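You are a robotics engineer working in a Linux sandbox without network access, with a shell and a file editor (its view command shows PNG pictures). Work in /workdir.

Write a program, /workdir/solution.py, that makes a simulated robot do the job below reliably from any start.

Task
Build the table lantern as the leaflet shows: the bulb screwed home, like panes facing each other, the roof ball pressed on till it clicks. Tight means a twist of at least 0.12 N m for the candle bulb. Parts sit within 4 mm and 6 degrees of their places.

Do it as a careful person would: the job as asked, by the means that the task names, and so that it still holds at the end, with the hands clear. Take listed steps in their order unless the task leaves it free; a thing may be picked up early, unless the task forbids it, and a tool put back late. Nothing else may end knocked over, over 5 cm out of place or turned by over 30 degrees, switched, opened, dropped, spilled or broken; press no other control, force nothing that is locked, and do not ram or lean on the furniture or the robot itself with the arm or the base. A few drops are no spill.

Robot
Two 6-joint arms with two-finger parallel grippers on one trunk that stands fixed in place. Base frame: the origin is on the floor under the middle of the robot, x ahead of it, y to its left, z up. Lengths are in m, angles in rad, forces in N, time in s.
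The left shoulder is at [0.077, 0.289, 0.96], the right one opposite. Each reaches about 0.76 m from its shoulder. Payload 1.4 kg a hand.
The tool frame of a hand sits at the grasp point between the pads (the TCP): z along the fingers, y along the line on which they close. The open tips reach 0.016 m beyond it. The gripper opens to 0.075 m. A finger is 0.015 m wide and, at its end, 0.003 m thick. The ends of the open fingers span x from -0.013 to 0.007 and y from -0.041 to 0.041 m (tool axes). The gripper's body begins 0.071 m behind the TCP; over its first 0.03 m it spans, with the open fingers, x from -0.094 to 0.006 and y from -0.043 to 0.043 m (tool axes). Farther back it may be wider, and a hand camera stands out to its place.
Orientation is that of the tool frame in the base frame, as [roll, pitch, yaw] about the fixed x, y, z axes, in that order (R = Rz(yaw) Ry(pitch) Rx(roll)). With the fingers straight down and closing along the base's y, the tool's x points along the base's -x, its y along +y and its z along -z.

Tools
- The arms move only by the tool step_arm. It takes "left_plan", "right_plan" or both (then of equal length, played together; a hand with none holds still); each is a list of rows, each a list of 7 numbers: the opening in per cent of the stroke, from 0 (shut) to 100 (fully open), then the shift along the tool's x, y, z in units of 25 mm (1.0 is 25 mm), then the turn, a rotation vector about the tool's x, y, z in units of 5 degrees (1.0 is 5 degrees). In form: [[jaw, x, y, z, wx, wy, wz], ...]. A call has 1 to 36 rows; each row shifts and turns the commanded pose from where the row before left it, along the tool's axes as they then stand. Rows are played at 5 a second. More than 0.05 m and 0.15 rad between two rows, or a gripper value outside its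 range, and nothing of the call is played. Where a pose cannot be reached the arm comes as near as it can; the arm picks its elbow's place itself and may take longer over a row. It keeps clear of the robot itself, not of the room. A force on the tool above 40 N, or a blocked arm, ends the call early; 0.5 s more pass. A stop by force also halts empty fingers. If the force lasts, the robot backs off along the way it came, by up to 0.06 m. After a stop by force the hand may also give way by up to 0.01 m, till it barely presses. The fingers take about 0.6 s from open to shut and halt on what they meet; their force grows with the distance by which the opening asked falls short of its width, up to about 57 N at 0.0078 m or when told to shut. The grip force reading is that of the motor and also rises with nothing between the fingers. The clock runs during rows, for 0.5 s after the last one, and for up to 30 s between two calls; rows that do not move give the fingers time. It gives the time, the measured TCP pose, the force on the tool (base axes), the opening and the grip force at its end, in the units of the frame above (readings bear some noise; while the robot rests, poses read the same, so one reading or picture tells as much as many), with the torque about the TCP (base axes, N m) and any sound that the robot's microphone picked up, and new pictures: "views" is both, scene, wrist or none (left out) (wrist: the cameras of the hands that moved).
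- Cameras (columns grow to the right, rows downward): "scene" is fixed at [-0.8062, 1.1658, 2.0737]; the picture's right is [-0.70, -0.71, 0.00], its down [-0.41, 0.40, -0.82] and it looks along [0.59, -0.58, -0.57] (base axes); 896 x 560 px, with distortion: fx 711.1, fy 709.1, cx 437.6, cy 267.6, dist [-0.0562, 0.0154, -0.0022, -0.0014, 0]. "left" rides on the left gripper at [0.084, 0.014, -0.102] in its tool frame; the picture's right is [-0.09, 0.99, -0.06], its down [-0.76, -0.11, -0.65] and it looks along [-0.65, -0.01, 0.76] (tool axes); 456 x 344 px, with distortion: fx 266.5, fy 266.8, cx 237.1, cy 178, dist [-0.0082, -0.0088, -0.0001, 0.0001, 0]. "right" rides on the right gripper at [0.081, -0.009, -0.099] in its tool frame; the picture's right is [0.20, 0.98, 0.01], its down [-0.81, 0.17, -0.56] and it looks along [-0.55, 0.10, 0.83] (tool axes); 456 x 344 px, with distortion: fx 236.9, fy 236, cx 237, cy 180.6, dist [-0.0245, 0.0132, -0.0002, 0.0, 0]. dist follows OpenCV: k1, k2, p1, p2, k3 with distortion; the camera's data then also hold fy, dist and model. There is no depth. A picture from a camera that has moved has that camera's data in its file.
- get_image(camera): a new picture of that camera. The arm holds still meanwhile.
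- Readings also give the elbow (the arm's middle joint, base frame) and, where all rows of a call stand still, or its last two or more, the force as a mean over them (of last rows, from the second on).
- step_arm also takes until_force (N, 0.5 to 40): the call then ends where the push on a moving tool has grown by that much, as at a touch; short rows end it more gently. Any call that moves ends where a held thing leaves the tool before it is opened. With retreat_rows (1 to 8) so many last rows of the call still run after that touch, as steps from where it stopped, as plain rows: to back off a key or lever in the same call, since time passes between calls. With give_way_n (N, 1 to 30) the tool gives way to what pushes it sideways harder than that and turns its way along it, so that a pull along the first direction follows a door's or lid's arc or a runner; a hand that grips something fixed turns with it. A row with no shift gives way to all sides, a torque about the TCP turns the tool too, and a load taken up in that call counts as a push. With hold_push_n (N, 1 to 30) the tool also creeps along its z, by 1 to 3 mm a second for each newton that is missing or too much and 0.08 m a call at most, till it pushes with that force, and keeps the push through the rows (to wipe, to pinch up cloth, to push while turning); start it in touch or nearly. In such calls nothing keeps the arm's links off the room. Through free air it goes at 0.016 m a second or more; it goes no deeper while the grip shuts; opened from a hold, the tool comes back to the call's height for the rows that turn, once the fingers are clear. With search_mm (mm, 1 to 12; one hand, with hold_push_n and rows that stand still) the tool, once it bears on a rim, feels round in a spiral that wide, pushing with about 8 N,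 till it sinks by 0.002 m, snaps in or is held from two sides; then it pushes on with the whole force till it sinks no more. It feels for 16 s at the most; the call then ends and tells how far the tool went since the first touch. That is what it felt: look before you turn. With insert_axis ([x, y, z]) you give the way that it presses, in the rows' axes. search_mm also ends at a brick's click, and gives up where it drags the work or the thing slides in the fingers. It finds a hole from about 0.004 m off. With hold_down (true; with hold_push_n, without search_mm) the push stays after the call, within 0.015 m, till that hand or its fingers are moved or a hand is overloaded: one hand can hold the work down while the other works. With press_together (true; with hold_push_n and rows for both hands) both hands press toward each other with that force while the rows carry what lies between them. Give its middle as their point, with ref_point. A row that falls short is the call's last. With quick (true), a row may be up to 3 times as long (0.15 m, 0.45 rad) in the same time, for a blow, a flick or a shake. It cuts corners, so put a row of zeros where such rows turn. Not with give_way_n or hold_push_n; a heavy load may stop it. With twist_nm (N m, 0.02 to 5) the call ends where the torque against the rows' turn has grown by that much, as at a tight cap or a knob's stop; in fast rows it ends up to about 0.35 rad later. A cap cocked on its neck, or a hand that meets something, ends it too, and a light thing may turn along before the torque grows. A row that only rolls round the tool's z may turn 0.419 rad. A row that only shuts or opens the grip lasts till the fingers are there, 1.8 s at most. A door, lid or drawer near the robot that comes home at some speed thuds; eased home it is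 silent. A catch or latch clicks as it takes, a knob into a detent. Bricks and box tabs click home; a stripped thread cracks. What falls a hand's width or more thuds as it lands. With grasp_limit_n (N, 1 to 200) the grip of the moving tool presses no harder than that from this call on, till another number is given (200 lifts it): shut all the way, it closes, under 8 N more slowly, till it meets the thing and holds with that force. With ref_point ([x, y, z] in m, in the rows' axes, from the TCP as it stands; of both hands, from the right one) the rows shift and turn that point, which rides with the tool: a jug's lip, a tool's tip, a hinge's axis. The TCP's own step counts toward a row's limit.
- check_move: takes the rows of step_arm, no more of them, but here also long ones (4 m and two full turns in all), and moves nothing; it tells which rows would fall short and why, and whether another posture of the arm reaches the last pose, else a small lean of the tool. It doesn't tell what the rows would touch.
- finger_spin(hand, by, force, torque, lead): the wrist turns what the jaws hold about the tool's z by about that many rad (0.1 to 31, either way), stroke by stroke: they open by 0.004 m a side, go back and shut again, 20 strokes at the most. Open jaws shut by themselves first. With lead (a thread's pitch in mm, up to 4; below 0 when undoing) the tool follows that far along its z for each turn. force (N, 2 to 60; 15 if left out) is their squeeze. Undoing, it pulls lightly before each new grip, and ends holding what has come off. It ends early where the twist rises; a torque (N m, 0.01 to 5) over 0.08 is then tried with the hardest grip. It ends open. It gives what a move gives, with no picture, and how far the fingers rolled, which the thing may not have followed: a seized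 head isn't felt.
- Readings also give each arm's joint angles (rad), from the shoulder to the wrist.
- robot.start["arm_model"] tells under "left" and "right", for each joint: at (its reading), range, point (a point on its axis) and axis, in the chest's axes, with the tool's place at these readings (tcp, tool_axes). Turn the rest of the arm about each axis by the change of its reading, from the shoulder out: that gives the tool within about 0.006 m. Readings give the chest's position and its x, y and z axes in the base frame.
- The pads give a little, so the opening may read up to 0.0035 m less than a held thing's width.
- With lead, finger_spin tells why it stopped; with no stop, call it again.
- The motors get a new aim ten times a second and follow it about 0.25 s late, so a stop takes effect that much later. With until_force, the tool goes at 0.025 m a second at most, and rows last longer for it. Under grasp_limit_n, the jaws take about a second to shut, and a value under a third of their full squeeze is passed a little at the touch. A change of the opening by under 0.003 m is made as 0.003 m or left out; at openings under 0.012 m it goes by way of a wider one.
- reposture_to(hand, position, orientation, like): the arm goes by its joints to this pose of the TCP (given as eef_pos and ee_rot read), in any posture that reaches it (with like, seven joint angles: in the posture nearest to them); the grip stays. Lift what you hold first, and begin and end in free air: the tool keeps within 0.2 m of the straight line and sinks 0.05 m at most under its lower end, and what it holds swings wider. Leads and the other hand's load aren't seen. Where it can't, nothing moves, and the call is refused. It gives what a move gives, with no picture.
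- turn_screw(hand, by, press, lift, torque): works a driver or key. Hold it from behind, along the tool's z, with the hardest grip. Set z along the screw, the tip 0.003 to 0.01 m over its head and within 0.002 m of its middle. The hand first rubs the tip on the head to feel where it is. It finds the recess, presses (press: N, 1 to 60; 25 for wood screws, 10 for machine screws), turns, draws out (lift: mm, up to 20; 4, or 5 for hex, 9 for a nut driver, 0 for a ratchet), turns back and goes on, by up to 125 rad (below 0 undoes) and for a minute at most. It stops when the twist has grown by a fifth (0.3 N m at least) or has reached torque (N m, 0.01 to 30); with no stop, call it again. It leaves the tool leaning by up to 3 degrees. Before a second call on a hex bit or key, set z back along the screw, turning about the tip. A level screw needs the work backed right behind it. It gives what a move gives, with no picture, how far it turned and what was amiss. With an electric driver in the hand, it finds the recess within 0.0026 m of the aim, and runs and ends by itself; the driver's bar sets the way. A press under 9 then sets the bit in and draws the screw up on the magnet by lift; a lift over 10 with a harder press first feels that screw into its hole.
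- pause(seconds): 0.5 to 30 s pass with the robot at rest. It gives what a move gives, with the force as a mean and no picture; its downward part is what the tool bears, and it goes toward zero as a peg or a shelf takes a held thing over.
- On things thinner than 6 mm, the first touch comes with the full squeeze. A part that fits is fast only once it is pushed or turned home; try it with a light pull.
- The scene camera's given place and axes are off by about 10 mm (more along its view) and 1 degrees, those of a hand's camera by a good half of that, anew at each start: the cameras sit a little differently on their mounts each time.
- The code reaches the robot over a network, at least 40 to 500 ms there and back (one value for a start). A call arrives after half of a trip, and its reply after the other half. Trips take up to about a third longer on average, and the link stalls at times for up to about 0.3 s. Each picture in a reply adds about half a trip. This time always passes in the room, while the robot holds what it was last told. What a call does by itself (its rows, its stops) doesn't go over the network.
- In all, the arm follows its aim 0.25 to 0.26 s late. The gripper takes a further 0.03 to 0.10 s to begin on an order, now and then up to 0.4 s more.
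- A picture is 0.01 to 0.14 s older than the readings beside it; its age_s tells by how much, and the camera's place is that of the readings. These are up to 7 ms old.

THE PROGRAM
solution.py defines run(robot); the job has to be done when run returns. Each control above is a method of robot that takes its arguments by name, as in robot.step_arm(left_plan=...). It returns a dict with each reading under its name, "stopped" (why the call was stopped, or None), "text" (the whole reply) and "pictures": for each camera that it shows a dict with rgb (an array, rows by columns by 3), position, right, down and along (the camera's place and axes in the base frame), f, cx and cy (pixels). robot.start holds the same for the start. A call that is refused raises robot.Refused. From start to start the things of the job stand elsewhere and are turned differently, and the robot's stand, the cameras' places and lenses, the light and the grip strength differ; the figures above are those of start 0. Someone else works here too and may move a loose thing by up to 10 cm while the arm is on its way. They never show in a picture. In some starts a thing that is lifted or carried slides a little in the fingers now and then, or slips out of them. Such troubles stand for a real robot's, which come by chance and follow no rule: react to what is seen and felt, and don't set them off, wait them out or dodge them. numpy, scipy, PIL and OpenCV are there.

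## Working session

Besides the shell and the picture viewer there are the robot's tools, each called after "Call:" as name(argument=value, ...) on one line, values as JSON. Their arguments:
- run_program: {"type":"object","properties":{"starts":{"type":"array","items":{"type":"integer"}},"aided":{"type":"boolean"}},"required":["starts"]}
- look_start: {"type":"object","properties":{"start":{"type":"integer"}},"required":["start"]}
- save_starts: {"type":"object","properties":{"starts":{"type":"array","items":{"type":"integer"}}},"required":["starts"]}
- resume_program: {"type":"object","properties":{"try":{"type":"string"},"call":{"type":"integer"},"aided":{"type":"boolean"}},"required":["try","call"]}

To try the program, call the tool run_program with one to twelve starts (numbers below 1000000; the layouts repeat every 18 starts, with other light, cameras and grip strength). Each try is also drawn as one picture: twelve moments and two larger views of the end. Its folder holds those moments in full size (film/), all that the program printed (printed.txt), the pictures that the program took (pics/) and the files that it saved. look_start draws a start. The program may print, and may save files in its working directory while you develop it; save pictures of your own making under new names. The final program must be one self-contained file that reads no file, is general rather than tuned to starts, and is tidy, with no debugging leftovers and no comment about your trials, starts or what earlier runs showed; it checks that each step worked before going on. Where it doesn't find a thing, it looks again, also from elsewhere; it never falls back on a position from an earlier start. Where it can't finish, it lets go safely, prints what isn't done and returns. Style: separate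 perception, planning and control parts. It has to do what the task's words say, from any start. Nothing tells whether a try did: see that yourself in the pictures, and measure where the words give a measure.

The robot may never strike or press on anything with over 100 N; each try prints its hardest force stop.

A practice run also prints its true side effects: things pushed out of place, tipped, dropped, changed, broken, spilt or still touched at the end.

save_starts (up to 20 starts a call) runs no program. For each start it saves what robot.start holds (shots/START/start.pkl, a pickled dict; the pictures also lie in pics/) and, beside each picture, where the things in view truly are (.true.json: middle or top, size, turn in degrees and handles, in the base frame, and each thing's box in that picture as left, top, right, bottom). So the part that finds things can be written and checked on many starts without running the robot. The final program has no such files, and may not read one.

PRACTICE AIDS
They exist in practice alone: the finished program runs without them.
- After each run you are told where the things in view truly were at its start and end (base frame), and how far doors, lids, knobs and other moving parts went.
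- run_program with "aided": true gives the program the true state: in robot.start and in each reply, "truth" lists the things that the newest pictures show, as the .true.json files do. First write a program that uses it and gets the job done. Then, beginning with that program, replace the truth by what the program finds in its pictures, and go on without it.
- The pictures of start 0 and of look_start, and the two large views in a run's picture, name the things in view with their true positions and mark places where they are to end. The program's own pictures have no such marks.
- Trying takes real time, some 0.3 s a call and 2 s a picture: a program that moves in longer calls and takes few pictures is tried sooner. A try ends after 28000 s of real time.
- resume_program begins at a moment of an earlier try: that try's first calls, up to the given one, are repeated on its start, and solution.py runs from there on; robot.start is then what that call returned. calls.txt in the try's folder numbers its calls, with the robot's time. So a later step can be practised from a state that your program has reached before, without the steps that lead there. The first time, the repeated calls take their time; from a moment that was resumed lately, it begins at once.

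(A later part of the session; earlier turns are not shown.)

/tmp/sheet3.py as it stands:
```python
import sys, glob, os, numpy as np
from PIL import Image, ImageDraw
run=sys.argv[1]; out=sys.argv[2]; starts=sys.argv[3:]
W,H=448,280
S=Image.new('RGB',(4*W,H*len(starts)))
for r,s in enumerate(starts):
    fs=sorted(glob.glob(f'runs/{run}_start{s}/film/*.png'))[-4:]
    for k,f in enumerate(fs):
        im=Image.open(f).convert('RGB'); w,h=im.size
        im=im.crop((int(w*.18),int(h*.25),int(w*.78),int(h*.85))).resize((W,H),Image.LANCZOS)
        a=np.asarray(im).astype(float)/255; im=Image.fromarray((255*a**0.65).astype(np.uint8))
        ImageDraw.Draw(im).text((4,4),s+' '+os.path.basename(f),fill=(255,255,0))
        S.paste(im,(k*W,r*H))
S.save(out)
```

View /tmp/b.png

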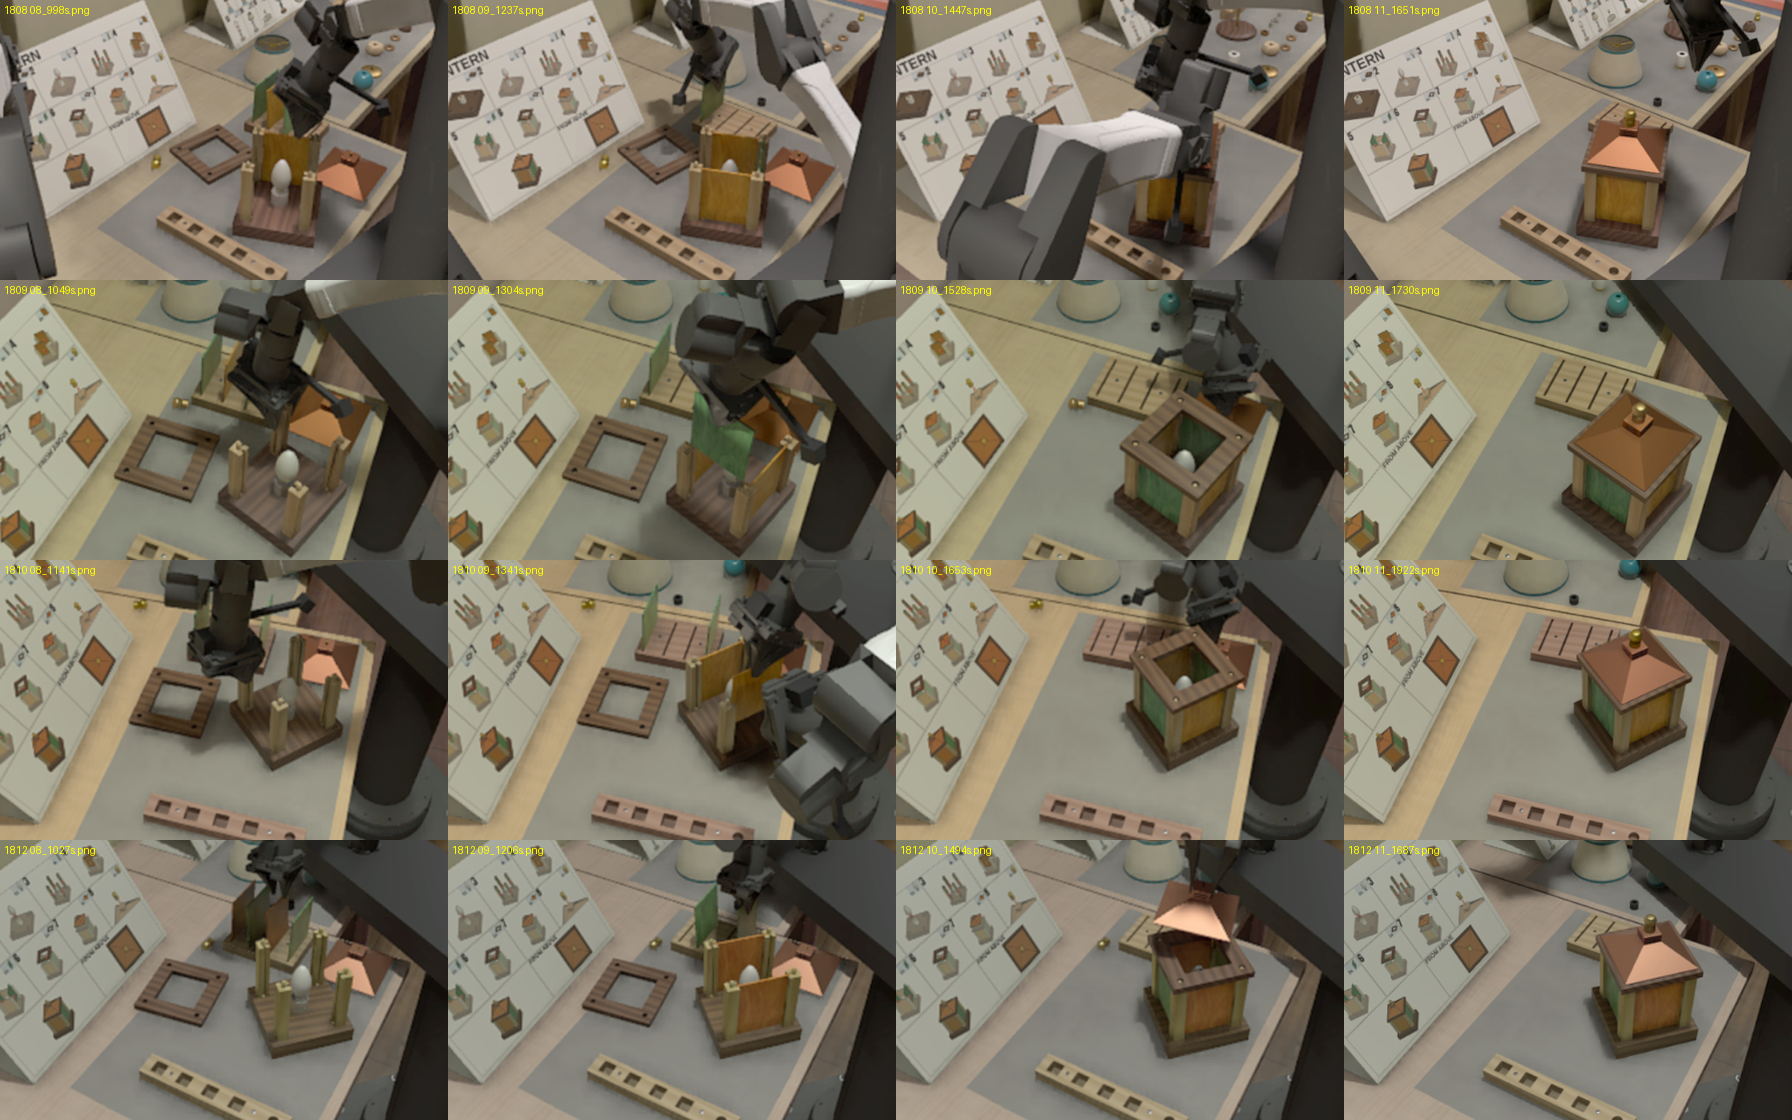

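View /tmp/c.png

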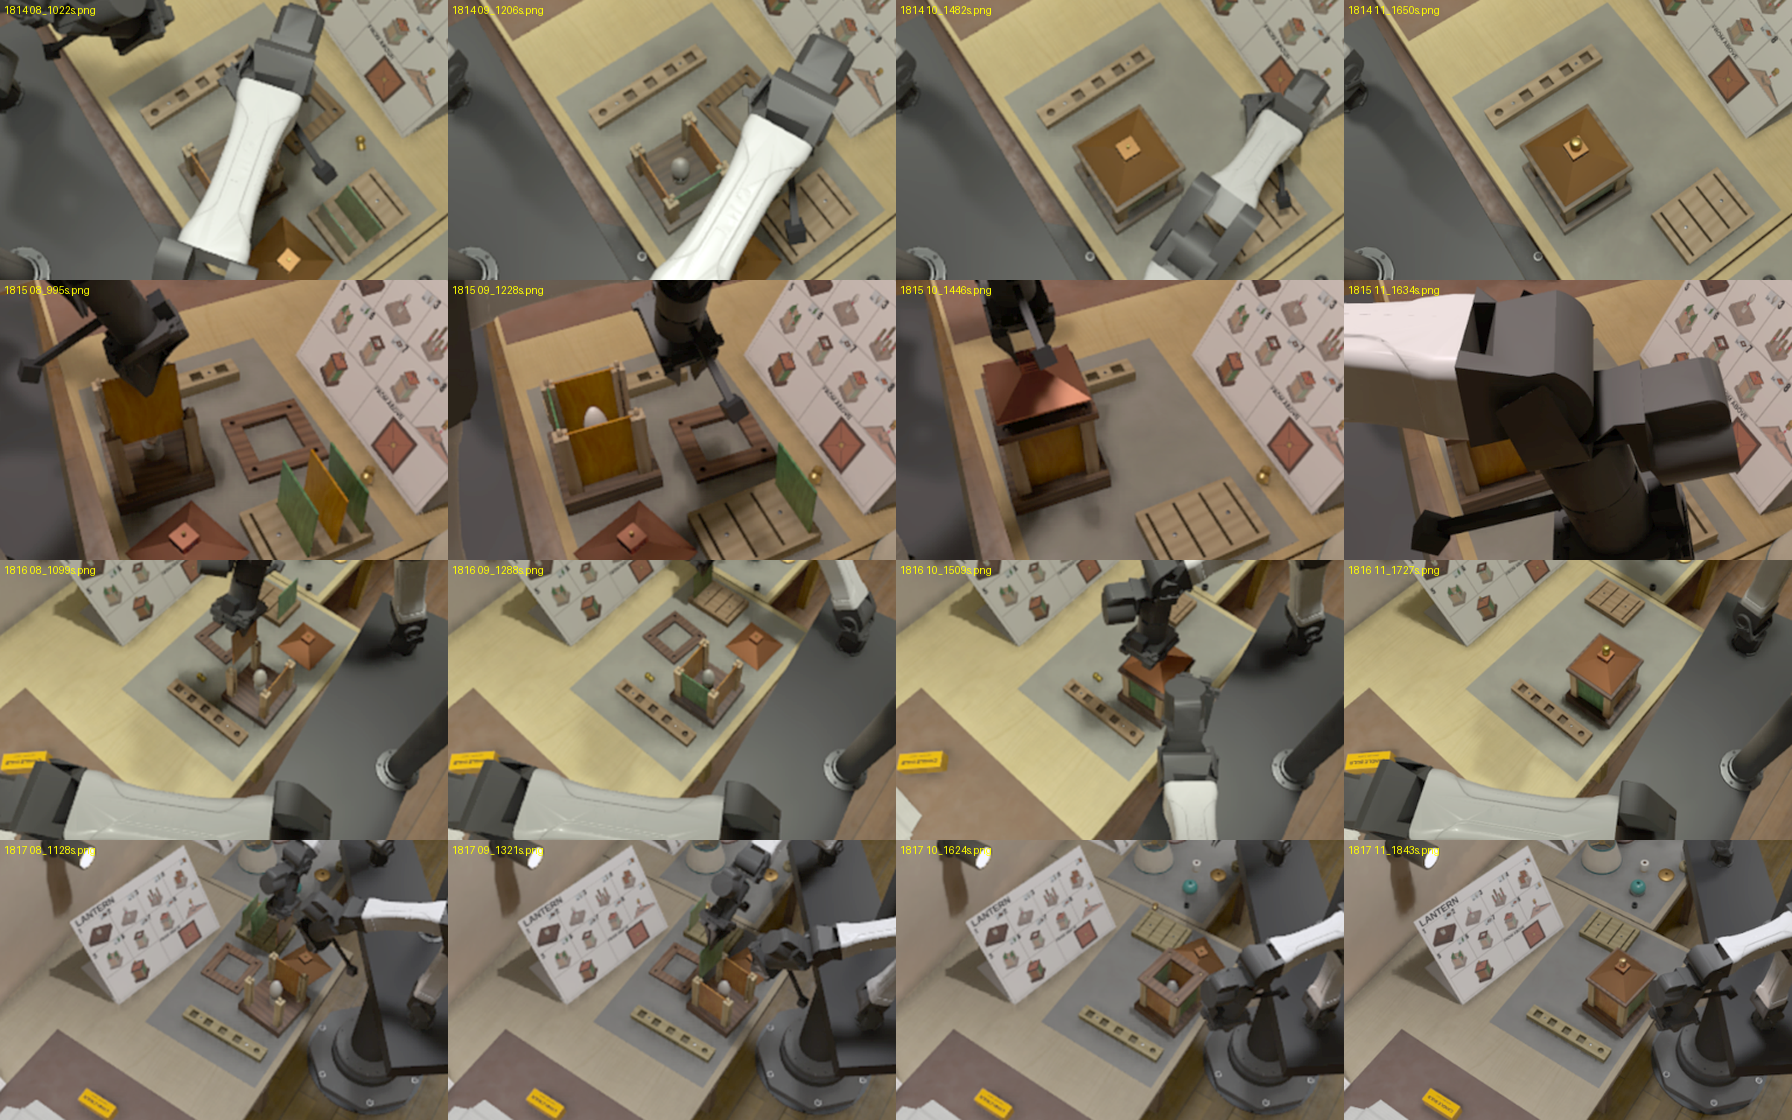

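Call:
run_program(starts=[54001,54003,54005,54007,54011,54013,54009,54010,54012,54017,54008,54004])

```text
start 54001: the program ran to its end; ended at 1517 s after 572 calls; force stops 0; side effects: none; picture: runs/040_start54001/film.png
truly, at the start (base frame, m): lantern plinth middle [0.52, -0.116, 0.767], turned -148.0 degrees; grooved post middle [0.343, 0.103, 0.817], turned -97.0 degrees; grooved post middle [0.391, 0.097, 0.817], turned -7.0 degrees; grooved post middle [0.44, 0.091, 0.817], turned 173.0 degrees; grooved post middle [0.488, 0.084, 0.817], turned -97.0 degrees; lantern pane middle [0.369, -0.279, 0.801], turned -97.0 degrees; lantern pane middle [0.412, -0.284, 0.801], turned -97.0 degrees; lantern pane middle [0.454, -0.289, 0.801], turned -97.0 degrees; lantern pane middle [0.497, -0.295, 0.801], turned -97.0 degrees; top frame middle [0.297, -0.044, 0.743], turned -98.0 degrees; copper roof middle [0.279, -0.253, 0.768], turned -103.0 degrees; candle bulb middle [0.279, 0.111, 0.789], turned 83.0 degrees; roof ball middle [0.428, 0.198, 0.746], turned 178.0 degrees; black neck sleeve middle [0.396, -0.49, 0.743], turned -100.0 degrees; glazed ball middle [0.42, -0.554, 0.758], turned -121.0 degrees; white spares box right lid wing middle [0.563, 0.623, 0.738], turned to 0.0 degrees (shut 90.0, open 0.0)
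truly, at the end (base frame, m): lantern plinth middle [0.32, -0.047, 0.767], turned 179.0 degrees; grooved post middle [0.374, 0.005, 0.825], turned -1.0 degrees; grooved post middle [0.268, 0.006, 0.825], turned 89.0 degrees; top frame middle [0.32, -0.048, 0.895], turned 0.0 degrees; copper roof middle [0.321, -0.049, 0.926], turned -91.0 degrees; roof ball middle [0.321, -0.049, 0.963], turned 106.0 degrees; black neck sleeve middle [0.396, -0.49, 0.743], turned -100.0 degrees; glazed ball middle [0.42, -0.554, 0.758], turned -121.0 degrees; brass foot cup middle [0.33, -0.611, 0.743], turned -59.0 degrees; brass-footed lampholder middle [0.421, -0.653, 0.757], turned 42.0 degrees; linen shade middle [0.63, -0.529, 0.781], turned -64.0 degrees; bulb packet middle [0.654, 0.402, 0.755], turned 16.0 degrees; white spares box right lid wing middle [0.563, 0.623, 0.738], turned to 0.0 degrees (shut 90.0, open 0.0); maple barrel middle [0.323, -0.732, 0.75], turned -85.0 degrees
truly, parts that move: white spares box right lid wing turns from 90 (shut) to 0 (open) degrees: 0 at the start, 0 to 0 on the way, 0 at the end; white spares box lid flap turns from 90 (shut) to 0 (open) degrees: 0 at the start, 0 to 0 on the way, 0 at the end
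setting the plinth within reach: the frame is no longer where it was
The lantern is built.

start 54003: the program ran to its end; ended at 1550 s after 589 calls; force stops 0; side effects: none; picture: runs/040_start54003/film.png
truly, at the start (base frame, m): lantern plinth middle [0.54, -0.011, 0.77], turned 98.0 degrees; grooved post middle [0.355, 0.121, 0.823], turned -90.0 degrees; grooved post middle [0.406, 0.121, 0.823], turned 0.0 degrees; grooved post middle [0.458, 0.121, 0.823], turned 180.0 degrees; grooved post middle [0.509, 0.12, 0.823], turned -90.0 degrees; lantern pane middle [0.418, -0.254, 0.806], turned -90.0 degrees; lantern pane middle [0.515, -0.255, 0.806], turned -90.0 degrees; lantern pane middle [0.47, -0.254, 0.806], turned -90.0 degrees; lantern pane middle [0.554, -0.255, 0.806], turned -90.0 degrees; top frame middle [0.328, -0.032, 0.745], turned -93.0 degrees; copper roof middle [0.315, -0.223, 0.771], turned -87.0 degrees; candle bulb middle [0.287, 0.122, 0.794], turned 90.0 degrees; roof ball middle [0.396, 0.2, 0.749], turned 112.0 degrees; glazed ball middle [0.445, -0.468, 0.761], turned -97.0 degrees; black neck sleeve middle [0.43, -0.385, 0.745], turned -50.0 degrees; brass foot cup middle [0.489, -0.601, 0.744], turned -53.0 degrees
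truly, at the end (base frame, m): lantern plinth middle [0.332, -0.026, 0.77], turned 91.0 degrees; grooved post middle [0.388, -0.081, 0.832], turned -89.0 degrees; grooved post middle [0.276, -0.083, 0.832], turned -180.0 degrees; top frame middle [0.331, -0.026, 0.905], turned 91.0 degrees; copper roof middle [0.331, -0.025, 0.938], turned -89.0 degrees; roof ball middle [0.331, -0.025, 0.978], turned -57.0 degrees; glazed ball middle [0.445, -0.468, 0.761], turned -97.0 degrees; black neck sleeve middle [0.43, -0.385, 0.745], turned -50.0 degrees; bulb packet middle [0.575, 0.518, 0.755], turned 29.0 degrees; brass foot cup middle [0.489, -0.601, 0.744], turned -53.0 degrees; brass-footed lampholder middle [0.575, -0.53, 0.759], turned 82.0 degrees; white spares box right lid wing middle [0.514, 0.664, 0.74], turned to 0.0 degrees (shut 90.0, open 0.0)
truly, parts that move: white spares box right lid wing turns from 90 (shut) to 0 (open) degrees: 0 at the start, 0 to 0 on the way, 0 at the end
The lantern is built.

start 54005: the program ran to its end; ended at 1736 s after 626 calls; force stops 0; side effects: none; picture: runs/040_start54005/film.png
truly, at the start (base frame, m): lantern plinth middle [0.459, -0.104, 0.774], turned -99.0 degrees; grooved post middle [0.349, 0.066, 0.819], turned -101.0 degrees; grooved post middle [0.393, 0.058, 0.819], turned -11.0 degrees; grooved post middle [0.437, 0.049, 0.819], turned 169.0 degrees; grooved post middle [0.481, 0.04, 0.819], turned -101.0 degrees; lantern pane middle [0.344, -0.315, 0.805], turned -101.0 degrees; lantern pane middle [0.459, -0.338, 0.805], turned 79.0 degrees; lantern pane middle [0.388, -0.324, 0.805], turned -101.0 degrees; lantern pane middle [0.426, -0.331, 0.805], turned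 79.0 degrees; top frame middle [0.272, -0.063, 0.752], turned -103.0 degrees; copper roof middle [0.236, -0.284, 0.775], turned -111.0 degrees; candle bulb middle [0.292, 0.078, 0.794], turned 79.0 degrees; roof ball middle [0.564, -0.161, 0.755], turned 45.0 degrees; black neck sleeve middle [0.317, -0.496, 0.753], turned -130.0 degrees; glazed ball middle [0.378, -0.53, 0.767], turned -149.0 degrees; bulb packet middle [0.642, 0.354, 0.764], turned -63.0 degrees
truly, at the end (base frame, m): lantern plinth middle [0.302, -0.062, 0.774], turned -92.0 degrees; grooved post middle [0.352, -0.016, 0.827], turned -2.0 degrees; grooved post middle [0.255, -0.012, 0.827], turned 88.0 degrees; lantern pane middle [0.303, -0.014, 0.83], turned -2.0 degrees; top frame middle [0.302, -0.063, 0.891], turned -2.0 degrees; copper roof middle [0.302, -0.064, 0.919], turned -92.0 degrees; roof ball middle [0.302, -0.064, 0.954], turned 39.0 degrees; black neck sleeve middle [0.317, -0.496, 0.753], turned -130.0 degrees; glazed ball middle [0.378, -0.53, 0.767], turned -149.0 degrees; brass-footed lampholder middle [0.379, -0.632, 0.767], turned 70.0 degrees; brass foot cup middle [0.299, -0.658, 0.752], turned -100.0 degrees; linen shade middle [0.56, -0.597, 0.79], turned -104.0 degrees; bulb packet middle [0.642, 0.354, 0.764], turned -63.0 degrees
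truly, parts that move: white spares box right lid wing turns from 90 (shut) to 0 (open) degrees: 0 at the start, 0 to 0 on the way, 0 at the end
setting the plinth within reach: something has been moved where the frame is to go
The lantern is built.

start 54007: the program ran to its end; ended at 1500 s after 583 calls; force stops 0; side effects: none; picture: runs/040_start54007/film.png
truly, at the start (base frame, m): lantern plinth middle [0.501, 0.028, 0.777], turned -73.0 degrees; grooved post middle [0.344, 0.148, 0.826], turned -87.0 degrees; grooved post middle [0.391, 0.151, 0.826], turned 3.0 degrees; grooved post middle [0.439, 0.153, 0.826], turned -177.0 degrees; grooved post middle [0.486, 0.155, 0.826], turned -87.0 degrees; lantern pane middle [0.43, -0.223, 0.81], turned -87.0 degrees; lantern pane middle [0.555, -0.217, 0.81], turned 93.0 degrees; lantern pane middle [0.478, -0.221, 0.81], turned -87.0 degrees; lantern pane middle [0.519, -0.219, 0.81], turned 93.0 degrees; top frame middle [0.313, 0.018, 0.754], turned -87.0 degrees; copper roof middle [0.324, -0.209, 0.778], turned 176.0 degrees; candle bulb middle [0.282, 0.145, 0.799], turned 93.0 degrees; roof ball middle [0.557, -0.136, 0.757], turned -12.0 degrees; glazed ball middle [0.447, -0.493, 0.769], turned -88.0 degrees; brass foot cup middle [0.46, -0.575, 0.753], turned -70.0 degrees; black neck sleeve middle [0.49, -0.331, 0.755], turned -122.0 degrees
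truly, at the end (base frame, m): lantern plinth middle [0.341, -0.016, 0.777], turned -90.0 degrees; grooved post middle [0.393, -0.067, 0.834], turned -90.0 degrees; top frame middle [0.341, -0.016, 0.902], turned 0.0 degrees; copper roof middle [0.341, -0.016, 0.932], turned 91.0 degrees; roof ball middle [0.341, -0.016, 0.969], turned -60.0 degrees; glazed ball middle [0.447, -0.493, 0.769], turned -88.0 degrees; black neck sleeve middle [0.49, -0.331, 0.755], turned -122.0 degrees; brass foot cup middle [0.46, -0.575, 0.753], turned -70.0 degrees; bulb packet middle [0.542, 0.546, 0.765], turned 5.0 degrees; brass-footed lampholder middle [0.584, -0.611, 0.768], turned 88.0 degrees; linen shade middle [0.688, -0.469, 0.795], turned -107.0 degrees; white spares box right lid wing middle [0.47, 0.699, 0.749], turned to 0.0 degrees (shut 90.0, open 0.0); maple barrel middle [0.511, -0.691, 0.762], turned -117.0 degrees; white spares box lid flap middle [0.593, 0.627, 0.749], turned to 0.0 degrees (shut 90.0, open 0.0)
truly, parts that move: white spares box right lid wing turns from 90 (shut) to 0 (open) degrees: 0 at the start, 0 to 0 on the way, 0 at the end; white spares box lid flap turns from 90 (shut) to 0 (open) degrees: 0 at the start, 0 to 0 on the way, 0 at the end
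The lantern is built.

start 54011: the program ran to its end; ended at 1729 s after 680 calls; force stops 0; side effects: none; picture: runs/040_start54011/film.png
truly, at the start (base frame, m): lantern plinth middle [0.581, -0.163, 0.777], turned 148.0 degrees; grooved post middle [0.451, 0.058, 0.823], turned -101.0 degrees; grooved post middle [0.496, 0.049, 0.823], turned -11.0 degrees; grooved post middle [0.541, 0.041, 0.823], turned 169.0 degrees; grooved post middle [0.585, 0.032, 0.823], turned -101.0 degrees; lantern pane middle [0.494, -0.332, 0.808], turned 79.0 degrees; lantern pane middle [0.533, -0.34, 0.808], turned -101.0 degrees; lantern pane middle [0.449, -0.324, 0.808], turned 79.0 degrees; lantern pane middle [0.566, -0.346, 0.808], turned -101.0 degrees; top frame middle [0.405, -0.094, 0.755], turned 171.0 degrees; copper roof middle [0.354, -0.304, 0.778], turned -102.0 degrees; candle bulb middle [0.393, 0.069, 0.798], turned 79.0 degrees; roof ball middle [0.391, 0.14, 0.758], turned -101.0 degrees; glazed ball middle [0.4, -0.542, 0.769], turned -56.0 degrees; brass foot cup middle [0.382, -0.705, 0.754], turned -120.0 degrees; black neck sleeve middle [0.491, -0.473, 0.755], turned -139.0 degrees
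truly, at the end (base frame, m): lantern plinth middle [0.395, -0.114, 0.777], turned 172.0 degrees; grooved post middle [0.437, -0.169, 0.831], turned -99.0 degrees; grooved post middle [0.451, -0.072, 0.831], turned -9.0 degrees; grooved post middle [0.354, -0.057, 0.831], turned 82.0 degrees; grooved post middle [0.339, -0.155, 0.831], turned 172.0 degrees; lantern pane middle [0.347, -0.107, 0.834], turned 81.0 degrees; lantern pane middle [0.388, -0.162, 0.834], turned -8.0 degrees; lantern pane middle [0.403, -0.065, 0.834], turned 172.0 degrees; top frame middle [0.395, -0.114, 0.896], turned -8.0 degrees; copper roof middle [0.395, -0.113, 0.925], turned 172.0 degrees; roof ball middle [0.395, -0.113, 0.96], turned 70.0 degrees; glazed ball middle [0.4, -0.542, 0.769], turned -56.0 degrees; black neck sleeve middle [0.491, -0.473, 0.755], turned -139.0 degrees; brass-footed lampholder middle [0.487, -0.665, 0.77], turned 101.0 degrees; linen shade middle [0.598, -0.586, 0.794], turned -135.0 degrees; brass foot cup middle [0.382, -0.705, 0.754], turned -120.0 degrees
setting the plinth within reach: the right arm was stopped on its way: stopped in row 10 (right hand): the held thing left the tool; the commanded pose is now the measured one
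setting the plinth within reach: the frame slipped out of the fingers
The lantern is built.

start 54013: the program ran to its end; ended at 1708 s after 650 calls; force stops 0; side effects: none; picture: runs/040_start54013/film.png
truly, at the start (base frame, m): lantern plinth middle [0.498, -0.049, 0.773], turned -102.0 degrees; grooved post middle [0.357, 0.095, 0.825], turned -99.0 degrees; grooved post middle [0.408, 0.087, 0.825], turned -9.0 degrees; grooved post middle [0.458, 0.079, 0.825], turned 171.0 degrees; grooved post middle [0.508, 0.07, 0.825], turned -99.0 degrees; lantern pane middle [0.364, -0.286, 0.808], turned -99.0 degrees; lantern pane middle [0.458, -0.301, 0.808], turned -99.0 degrees; lantern pane middle [0.414, -0.294, 0.808], turned -99.0 degrees; lantern pane middle [0.496, -0.307, 0.808], turned -99.0 degrees; top frame middle [0.311, -0.076, 0.748], turned -102.0 degrees; copper roof middle [0.278, -0.247, 0.774], turned -109.0 degrees; candle bulb middle [0.292, 0.105, 0.797], turned 81.0 degrees; roof ball middle [0.52, -0.206, 0.752], turned -38.0 degrees; black neck sleeve middle [0.459, -0.445, 0.749], turned -110.0 degrees; glazed ball middle [0.35, -0.55, 0.765], turned -118.0 degrees; white spares box right lid wing middle [0.597, 0.607, 0.743], turned to 0.0 degrees (shut 90.0, open 0.0)
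truly, at the end (base frame, m): lantern plinth middle [0.327, -0.046, 0.773], turned -89.0 degrees; grooved post middle [0.382, 0.01, 0.834], turned 1.0 degrees; lantern pane middle [0.327, 0.01, 0.837], turned -179.0 degrees; top frame middle [0.327, -0.047, 0.906], turned -90.0 degrees; copper roof middle [0.327, -0.046, 0.939], turned -179.0 degrees; roof ball middle [0.327, -0.046, 0.978], turned 20.0 degrees; glazed ball middle [0.35, -0.55, 0.765], turned -118.0 degrees; black neck sleeve middle [0.459, -0.445, 0.749], turned -110.0 degrees; brass-footed lampholder middle [0.447, -0.594, 0.762], turned 104.0 degrees; linen shade middle [0.569, -0.555, 0.789], turned -147.0 degrees; brass foot cup middle [0.363, -0.659, 0.747], turned -145.0 degrees; maple barrel middle [0.316, -0.722, 0.755], turned -136.0 degrees; white spares box right lid wing middle [0.597, 0.607, 0.743], turned to 0.0 degrees (shut 90.0, open 0.0)
truly, parts that move: white spares box right lid wing turns from 90 (shut) to 0 (open) degrees: 0 at the start, 0 to 0 on the way, 0 at the end
green pane 1: the pane does not sit where it should
pressing the roof ball on: the right arm was stopped on its way: stopped in row 7 (right hand): the held thing left the tool; the commanded pose is now the measured one
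pressing the roof ball on: the ball slipped out of the fingers
The lantern is built.

start 54009: the program ran to its end; ended at 1909 s after 732 calls; force stops 0; side effects: none; picture: runs/040_start54009/film.png
truly, at the start (base frame, m): lantern plinth middle [0.577, -0.008, 0.767], turned -122.0 degrees; grooved post middle [0.548, 0.227, 0.819], turned -137.0 degrees; grooved post middle [0.583, 0.19, 0.819], turned -47.0 degrees; grooved post middle [0.618, 0.153, 0.819], turned 133.0 degrees; grooved post middle [0.653, 0.116, 0.819], turned -137.0 degrees; lantern pane middle [0.322, -0.079, 0.802], turned -137.0 degrees; lantern pane middle [0.383, -0.144, 0.802], turned -137.0 degrees; lantern pane middle [0.352, -0.111, 0.802], turned -137.0 degrees; lantern pane middle [0.414, -0.176, 0.802], turned -137.0 degrees; top frame middle [0.46, 0.161, 0.742], turned -132.0 degrees; copper roof middle [0.249, -0.008, 0.768], turned -143.0 degrees; candle bulb middle [0.502, 0.276, 0.79], turned 43.0 degrees; roof ball middle [0.49, -0.154, 0.745], turned -129.0 degrees; black neck sleeve middle [0.254, -0.283, 0.742], turned -145.0 degrees; glazed ball middle [0.202, -0.32, 0.758], turned -161.0 degrees; linen shade middle [0.349, -0.425, 0.78], turned 176.0 degrees
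truly, at the end (base frame, m): lantern plinth middle [0.406, 0.083, 0.767], turned -104.0 degrees; grooved post middle [0.447, 0.016, 0.827], turned -104.0 degrees; grooved post middle [0.473, 0.124, 0.827], turned -14.0 degrees; grooved post middle [0.366, 0.151, 0.827], turned 76.0 degrees; lantern pane middle [0.42, 0.137, 0.831], turned 166.0 degrees; top frame middle [0.406, 0.084, 0.9], turned 166.0 degrees; copper roof middle [0.406, 0.085, 0.932], turned 166.0 degrees; roof ball middle [0.406, 0.085, 0.972], turned -118.0 degrees; linen shade middle [0.349, -0.425, 0.78], turned 176.0 degrees; brass-footed lampholder middle [0.199, -0.409, 0.755], turned -9.0 degrees; glazed ball middle [0.202, -0.32, 0.758], turned -161.0 degrees; black neck sleeve middle [0.254, -0.283, 0.742], turned -145.0 degrees; brass foot cup middle [0.094, -0.314, 0.741], turned -105.0 degrees; leaflet middle [0.327, -0.724, 0.868], turned -137.0 degrees; round lamp foot middle [0.115, -0.566, 0.826], turned -174.0 degrees
pressing the roof ball on: the right arm was stopped on its way: stopped in row 7 (right hand): the held thing left the tool; the commanded pose is now the measured one
pressing the roof ball on: the ball slipped out of the fingers
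pressing the roof ball on: the fingers do not get around the ball
The lantern is built.

start 54010: the program ran to its end; ended at 1756 s after 630 calls; force stops 0; side effects: none; picture: runs/040_start54010/film.png
truly, at the start (base frame, m): lantern plinth middle [0.566, -0.036, 0.759], turned -17.0 degrees; grooved post middle [0.561, 0.203, 0.806], turned -136.0 degrees; grooved post middle [0.593, 0.17, 0.806], turned -46.0 degrees; grooved post middle [0.626, 0.137, 0.806], turned 134.0 degrees; grooved post middle [0.658, 0.104, 0.806], turned -136.0 degrees; lantern pane middle [0.402, -0.17, 0.791], turned 44.0 degrees; lantern pane middle [0.373, -0.141, 0.791], turned -136.0 degrees; lantern pane middle [0.426, -0.195, 0.791], turned 44.0 degrees; lantern pane middle [0.341, -0.108, 0.791], turned -136.0 degrees; top frame middle [0.468, 0.127, 0.736], turned -40.0 degrees; copper roof middle [0.254, -0.03, 0.76], turned -137.0 degrees; candle bulb middle [0.518, 0.247, 0.78], turned 44.0 degrees; roof ball middle [0.49, -0.354, 0.74], turned -105.0 degrees; black neck sleeve middle [0.321, -0.273, 0.737], turned -170.0 degrees; glazed ball middle [0.168, -0.292, 0.751], turned -83.0 degrees; linen shade middle [0.348, -0.394, 0.776], turned -176.0 degrees
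truly, at the end (base frame, m): lantern plinth middle [0.411, 0.053, 0.759], turned -7.0 degrees; grooved post middle [0.354, 0.01, 0.814], turned 173.0 degrees; grooved post middle [0.467, 0.096, 0.814], turned -8.0 degrees; grooved post middle [0.367, 0.109, 0.814], turned 82.0 degrees; grooved post middle [0.454, -0.003, 0.814], turned -98.0 degrees; lantern pane middle [0.417, 0.102, 0.817], turned -7.0 degrees; lantern pane middle [0.46, 0.047, 0.817], turned 82.0 degrees; lantern pane middle [0.361, 0.06, 0.817], turned -97.0 degrees; top frame middle [0.411, 0.054, 0.88], turned -97.0 degrees; copper roof middle [0.411, 0.054, 0.91], turned 83.0 degrees; roof ball middle [0.411, 0.054, 0.946], turned 132.0 degrees; linen shade middle [0.348, -0.394, 0.776], turned -176.0 degrees; brass-footed lampholder middle [0.233, -0.422, 0.753], turned 45.0 degrees; black neck sleeve middle [0.321, -0.273, 0.737], turned -170.0 degrees; glazed ball middle [0.168, -0.292, 0.751], turned -83.0 degrees; brass foot cup middle [0.142, -0.402, 0.737], turned -105.0 degrees
The lantern is built.

start 54012: the program ran to its end; ended at 1938 s after 663 calls; force stops 0; side effects: none; picture: runs/040_start54012/film.png
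truly, at the start (base frame, m): lantern plinth middle [0.536, -0.225, 0.762], turned 126.0 degrees; grooved post middle [0.583, 0.059, 0.81], turned -149.0 degrees; grooved post middle [0.607, 0.018, 0.81], turned -59.0 degrees; grooved post middle [0.632, -0.023, 0.81], turned 121.0 degrees; grooved post middle [0.656, -0.064, 0.81], turned -149.0 degrees; lantern pane middle [0.32, -0.233, 0.795], turned 31.0 degrees; lantern pane middle [0.36, -0.3, 0.795], turned 31.0 degrees; lantern pane middle [0.296, -0.192, 0.795], turned 31.0 degrees; lantern pane middle [0.342, -0.269, 0.795], turned 31.0 degrees; top frame middle [0.398, -0.041, 0.738], turned -36.0 degrees; copper roof middle [0.222, -0.104, 0.763], turned -149.0 degrees; candle bulb middle [0.551, 0.112, 0.784], turned 31.0 degrees; roof ball middle [0.439, -0.31, 0.742], turned -84.0 degrees; black neck sleeve middle [0.219, -0.336, 0.739], turned -122.0 degrees; glazed ball middle [0.12, -0.382, 0.754], turned -152.0 degrees; linen shade middle [0.194, -0.515, 0.779], turned -131.0 degrees
truly, at the end (base frame, m): lantern plinth middle [0.391, -0.052, 0.762], turned 167.0 degrees; grooved post middle [0.429, -0.114, 0.818], turned -103.0 degrees; grooved post middle [0.453, -0.014, 0.818], turned -13.0 degrees; grooved post middle [0.353, 0.01, 0.818], turned 76.0 degrees; lantern pane middle [0.441, -0.064, 0.822], turned 77.0 degrees; lantern pane middle [0.403, -0.002, 0.822], turned -13.0 degrees; top frame middle [0.392, -0.052, 0.886], turned -13.0 degrees; copper roof middle [0.392, -0.052, 0.917], turned 77.0 degrees; roof ball middle [0.392, -0.052, 0.954], turned -86.0 degrees; linen shade middle [0.194, -0.515, 0.779], turned -131.0 degrees; black neck sleeve middle [0.219, -0.336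, 0.739], turned -122.0 degrees; glazed ball middle [0.12, -0.382, 0.754], turned -152.0 degrees; leaflet middle [0.723, -0.349, 0.865], turned -146.0 degrees
The lantern is built.

start 54017: the program ran to its end; ended at 1655 s after 671 calls; force stops 0; side effects: none; picture: runs/040_start54017/film.png
truly, at the start (base frame, m): lantern plinth middle [0.58, 0.072, 0.763], turned 149.0 degrees; grooved post middle [0.553, 0.278, 0.814], turned -126.0 degrees; grooved post middle [0.593, 0.249, 0.814], turned -36.0 degrees; grooved post middle [0.633, 0.22, 0.814], turned 144.0 degrees; grooved post middle [0.673, 0.191, 0.814], turned -126.0 degrees; lantern pane middle [0.427, -0.094, 0.797], turned 54.0 degrees; lantern pane middle [0.387, -0.065, 0.797], turned 54.0 degrees; lantern pane middle [0.493, -0.141, 0.797], turned 54.0 degrees; lantern pane middle [0.463, -0.12, 0.797], turned 54.0 degrees; top frame middle [0.454, 0.191, 0.739], turned -128.0 degrees; copper roof middle [0.332, 0.026, 0.764], turned -146.0 degrees; candle bulb middle [0.5, 0.316, 0.786], turned 54.0 degrees; roof ball middle [0.456, -0.216, 0.742], turned -37.0 degrees; brass-footed lampholder middle [0.299, -0.389, 0.751], turned 71.0 degrees; brass foot cup middle [0.223, -0.358, 0.738], turned -110.0 degrees; linen shade middle [0.444, -0.446, 0.778], turned -104.0 degrees
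truly, at the end (base frame, m): lantern plinth middle [0.436, 0.155, 0.763], turned 128.0 degrees; grooved post middle [0.446, 0.231, 0.822], turned 38.0 degrees; grooved post middle [0.36, 0.164, 0.822], turned 129.0 degrees; grooved post middle [0.512, 0.146, 0.822], turned -52.0 degrees; lantern pane middle [0.479, 0.188, 0.825], turned 127.0 degrees; lantern pane middle [0.403, 0.197, 0.825], turned 38.0 degrees; top frame middle [0.435, 0.156, 0.893], turned -52.0 degrees; copper roof middle [0.434, 0.156, 0.924], turned -142.0 degrees; roof ball middle [0.434, 0.156, 0.963], turned -121.0 degrees; linen shade middle [0.444, -0.446, 0.778], turned -104.0 degrees; brass-footed lampholder middle [0.299, -0.389, 0.751], turned 71.0 degrees; glazed ball middle [0.332, -0.289, 0.754], turned -148.0 degrees; brass foot cup middle [0.223, -0.358, 0.738], turned -110.0 degrees; round lamp foot middle [0.359, -0.579, 0.82], turned -169.0 degrees; black neck sleeve middle [0.349, -0.222, 0.739], turned 179.0 degrees; maple barrel middle [0.153, -0.388, 0.746], turned -93.0 degrees
green pane 2: the right arm cannot get to its goal
The lantern is built.

start 54008: the program ran to its end; ended at 1838 s after 611 calls; force stops 0; side effects: none; picture: runs/040_start54008/film.png
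truly, at the start (base frame, m): lantern plinth middle [0.507, -0.243, 0.77], turned -54.0 degrees; grooved post middle [0.32, -0.135, 0.82], turned -76.0 degrees; grooved post middle [0.367, -0.123, 0.82], turned 14.0 degrees; grooved post middle [0.415, -0.112, 0.82], turned -166.0 degrees; grooved post middle [0.462, -0.1, 0.82], turned -76.0 degrees; lantern pane middle [0.474, -0.483, 0.804], turned -76.0 degrees; lantern pane middle [0.562, -0.462, 0.804], turned -76.0 degrees; lantern pane middle [0.521, -0.472, 0.804], turned -76.0 degrees; lantern pane middle [0.598, -0.453, 0.804], turned -76.0 degrees; top frame middle [0.326, -0.275, 0.746], turned -73.0 degrees; copper roof middle [0.347, -0.457, 0.771], turned 15.0 degrees; candle bulb middle [0.258, -0.15, 0.792], turned 104.0 degrees; roof ball middle [0.628, -0.172, 0.749], turned 40.0 degrees; bulb packet middle [0.492, 0.266, 0.758], turned 28.0 degrees
truly, at the end (base frame, m): lantern plinth middle [0.367, -0.261, 0.77], turned -16.0 degrees; grooved post middle [0.302, -0.298, 0.828], turned 164.0 degrees; grooved post middle [0.404, -0.326, 0.828], turned -106.0 degrees; lantern pane middle [0.354, -0.312, 0.831], turned -15.0 degrees; top frame middle [0.367, -0.262, 0.897], turned 75.0 degrees; copper roof middle [0.368, -0.262, 0.928], turned -15.0 degrees; roof ball middle [0.368, -0.262, 0.966], turned 162.0 degrees; white spares box right lid wing middle [0.342, 0.43, 0.741], turned to 0.0 degrees (shut 90.0, open 0.0); white spares box right back ear middle [0.311, 0.513, 0.741], turned to 0.0 degrees (shut 90.0, open 0.0); white spares box lid middle [0.457, 0.46, 0.741], turned to 0.0 degrees (shut 90.0, open 0.0); white spares box lid flap middle [0.476, 0.382, 0.741], turned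 to 0.0 degrees (shut 90.0, open 0.0); bulb packet middle [0.492, 0.266, 0.758], turned 28.0 degrees; white spares box back wall middle [0.437, 0.543, 0.741], turned to -0.0 degrees (shut 90.0, open 0.0); white spares box right side middle [0.289, 0.6, 0.741], turned to 0.0 degrees (shut 90.0, open 0.0); white spares box middle [0.416, 0.631, 0.741], turned -166.0 degrees; black neck sleeve middle [0.573, -0.594, 0.747], turned -109.0 degrees
truly, parts that move: white spares box lid flap turns from 90 (shut) to 0 (open) degrees: 0 at the start, 0 to 0 on the way, 0 at the end; white spares box lid turns from 90 (shut) to 0 (open) degrees: 0 at the start, 0 to 0 on the way, 0 at the end; white spares box right lid wing turns from 90 (shut) to 0 (open) degrees: 0 at the start, 0 to 0 on the way, 0 at the end; white spares box right back ear turns from 90 (shut) to 0 (open) degrees: 0 at the start, 0 to 0 on the way, 0 at the end; white spares box back wall turns from 90 (shut) to 0 (open) degrees: -0 at the start, -0 to -0 on the way, -0 at the end; white spares box right side turns from 90 (shut) to 0 (open) degrees: 0 at the start, 0 to 0 on the way, 0 at the end
screwing the bulb home: the left arm was stopped on its way: None
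screwing the bulb home: the left arm was stopped on its way: None
The lantern is built.

start 54004: the program ran to its end; ended at 1575 s after 617 calls; force stops 0; side effects: none; picture: runs/040_start54004/film.png
truly, at the start (base frame, m): lantern plinth middle [0.528, 0.042, 0.769], turned -56.0 degrees; grooved post middle [0.329, 0.145, 0.819], turned -85.0 degrees; grooved post middle [0.378, 0.15, 0.819], turned 5.0 degrees; grooved post middle [0.428, 0.155, 0.819], turned -175.0 degrees; grooved post middle [0.477, 0.159, 0.819], turned -85.0 degrees; lantern pane middle [0.481, -0.217, 0.803], turned 95.0 degrees; lantern pane middle [0.524, -0.213, 0.803], turned -85.0 degrees; lantern pane middle [0.431, -0.222, 0.803], turned 95.0 degrees; lantern pane middle [0.561, -0.209, 0.803], turned -85.0 degrees; top frame middle [0.306, 0.013, 0.744], turned -87.0 degrees; copper roof middle [0.325, -0.171, 0.77], turned -93.0 degrees; candle bulb middle [0.264, 0.139, 0.791], turned 95.0 degrees; roof ball middle [0.614, -0.252, 0.748], turned -112.0 degrees; black neck sleeve middle [0.452, -0.339, 0.745], turned -106.0 degrees; glazed ball middle [0.463, -0.466, 0.761], turned -120.0 degrees; white spares box right lid wing middle [0.431, 0.701, 0.739], turned to 0.0 degrees (shut 90.0, open 0.0)
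truly, at the end (base frame, m): lantern plinth middle [0.321, 0.003, 0.769], turned -83.0 degrees; grooved post middle [0.261, 0.05, 0.827], turned 97.0 degrees; grooved post middle [0.274, -0.057, 0.827], turned -173.0 degrees; top frame middle [0.321, 0.003, 0.898], turned 97.0 degrees; copper roof middle [0.322, 0.004, 0.93], turned -173.0 degrees; roof ball middle [0.322, 0.004, 0.968], turned -95.0 degrees; glazed ball middle [0.463, -0.466, 0.761], turned -120.0 degrees; black neck sleeve middle [0.452, -0.339, 0.745], turned -106.0 degrees; brass foot cup middle [0.482, -0.578, 0.743], turned -78.0 degrees; bulb packet middle [0.596, 0.524, 0.755], turned 51.0 degrees; maple barrel middle [0.482, -0.657, 0.751], turned -31.0 degrees; brass-footed lampholder middle [0.585, -0.573, 0.76], turned 133.0 degrees; white spares box right lid wing middle [0.431, 0.701, 0.739], turned to 0.0 degrees (shut 90.0, open 0.0); white spares box lid flap middle [0.557, 0.635, 0.739], turned to 0.0 degrees (shut 90.0, open 0.0); linen shade middle [0.701, -0.385, 0.785], turned -43.0 degrees
truly, parts that move: white spares box right lid wing turns from 90 (shut) to 0 (open) degrees: 0 at the start, 0 to 0 on the way, 0 at the end; white spares box lid flap turns from 90 (shut) to 0 (open) degrees: 0 at the start, 0 to 0 on the way, 0 at the end
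pressing the roof ball on: the fingers do not get around the ball
The lantern is built.
```

```bash
cd /workdir; python /tmp/sheet3.py 040 /tmp/a.png 54001 54003 54005 54007; python /tmp/sheet3.py 040 /tmp/b.png 54011 54013 54009 54010; python /tmp/sheet3.py 040 /tmp/c.png 54012 54017 54008 54004; grep -n "stopped on its way" -B32 -A6 solution.py | head -120; grep -n "def screw_home" -A62 solution.py
```

```text
1966-
1967-    def glide(self, side, goal, speed=0.06, **options):
1968-        """Moves the tool in a straight line."""
1969-        way = self.posture(side, straight(self.tool(side), goal, speed / 5, 0.08))
1970-        if not self.reaches(side, goal) or not np.isfinite(way).all():
1971-            raise Setback("the %s arm is at the end of its reach" % side)
1972-        return self.follow(side, way, **options)
1973-
1974-    def settle(self, side, goal, tolerance):
1975-        """Glides to a pose, again and again till the tool is near enough."""
1976-        for _ in range(4):
1977-            if distance(self.tool(side), goal) > tolerance and self.reaches(side, goal):
1978-                self.glide(side, goal)
1979-
1980-    def travel(self, side, goal, opening=SHUT):
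1981-        """Moves the tool to a pose by a free way; empty jaws take on the opening meanwhile."""
1982-        arm, space = self.world.arms[side], Space(self.world, side, opening=opening)
1983-        waypoints = np.array(space.route(arm.true_joints(), self.posture(side, goal)))
1984-        way = []
1985-        for start, end in zip(waypoints, waypoints[1:]):
1986-            count = int(max(joint_distance(start, end) / 0.018, abs(end - start).max() / 0.06)) + 3
1987-            while True:
1988-                shares = (1 - np.cos(np.linspace(0, np.pi, count))) / 4 + np.linspace(0, 0.5, count)
1989-                leg = start + np.outer(shares, end - start)
1990-                if (norm(arm.kinematics.steps(leg).reshape(-1, 2, 3), axis=2) < (0.033, 0.11)).all():
1991-                    break
1992-                count += 2
1993-            way += list(leg[1:])
1994-        first_jaws = self.jaws[side]
1995-        if not self.world.held_by(side):
1996-            self.jaws[side] = opening
1997-        if not self.follow(side, way, first_jaws=first_jaws):
1998:            raise Setback("the %s arm was stopped on its way: %s" % (side, self.reply["stopped"]))
1999-        self.note_drift(side, arm.reading_for(way[-1]) - arm.joints)
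2000-
2001-    def note_drift(self, side, miss):
2002-        """Learns from a miss in free air: slowly where friction may explain it, else at once."""
2003-        self.drift[side] = self.drift[side] + miss - 0.75 * np.clip(miss, -0.025, 0.025)
2004-
2424:    def screw_home(self, bulb, whim):
2425-        """Turns the bulb, stroke by stroke, till it twice withstands the twist."""
2426-        world, drive, plinth = self.world, self.drive, bulb.parent
2427-        side, (first, last) = plan_strokes(world, bulb, whim)
2428-        width, stops = 2 * BULB_RADIUS * world.scale, 0
2429-
2430-        def grip_at(heading):
2431-            waist = world.pose_on(plinth, shift(z=BULB_TIGHT + BULB_WAIST + 1))[:3, 3]
2432-            return shift(*waist) @ attitude(heading, 0)
2433-
2434-        def stroke(start, end):
2435-            """Tells how firmly the bulb resisted: 1 if it stopped the hand, 2 if the plinth turned along."""
2436-            drive.settle(side, grip_at(start), 2.5 * MM)
2437-            gripped, yaw = drive.set_jaws(side, 0, 13) > 0.8 * width, yaw_of(world.pose(plinth))
2438-            drive.glide(side, grip_at(end), twist_nm=self.TWIST)
2439-            stopped = "torque" in (drive.reply["stopped"] or "")
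2440-            drive.set_jaws(side, width + 0.014)
2441-            drive.glide(side, grip_at(first))
2442-            self.unsettle(bulb)
2443-            self.lookout.look(side, plinth)
2444-            return gripped * (2 if wrap(yaw - yaw_of(world.pose(plinth))) > 5 * DEG else stopped)
2445-
2446-        grasp = Grasp(invert(pose_to_grasp(world, bulb)) @ grip_at(first), width, BULB_GRIP_DEPTH, 0)
2447-        self.reach_around(bulb, side, grasp)
2448-        for _ in range(int(24 / (first - last))):
2449-            resistance = stroke(first, last)
2450-            stops = stops + resistance if resistance else 0
2451-            if stops >= 2:
2452-                break
2453-        self.back_off(side, width, grasp.depth)
2454-        world.put(bulb, plinth, shift(z=BULB_TIGHT + 1), spread(0.5, 3, 1, 0))
2455-        bulb.lost = bool(self.lookout.look(side, bulb))
2456-        if stops < 2:
2457-            raise Setback("the bulb turns without getting tight")
2458-        if bulb.local[2, 3] > BULB_TIGHT + 3.5:
2459-            drive.glide(side, grip_at(first))
2460-            drive.glide(side, grip_at(last))
2461-            stroke(last, first)
2462-            self.back_off(side, width, grasp.depth)
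2463-            raise Setback("the bulb stuck before it was home and has been turned back")
2464-
2465-
2466-# ==================================================================================================
2467-# The job
2468-# ==================================================================================================
2469-
2470-class Job:
2471-    """The leaflet's steps. Each begins from the present state, so it can be taken up again."""
2472-
2473-    ATTEMPTS = 10
2474-
2475-    def __init__(self, robot):
2476-        self.robot, self.world = robot, World(robot.start)
2477-        self.drive = Drive(robot, self.world)
2478-        self.lookout = Lookout(self.drive)
2479-        self.handling = Handling(self.lookout)
2480-        self.attempt = 0
2481-        lay_out_kit(self.world)
2482-
2483-    def steps(self):
2484-        yield "finding the kit", self.lookout.survey
2485-        yield "setting the plinth within reach", self.set_plinth
2486-        yield "screwing the bulb home", self.fit_bulb
```

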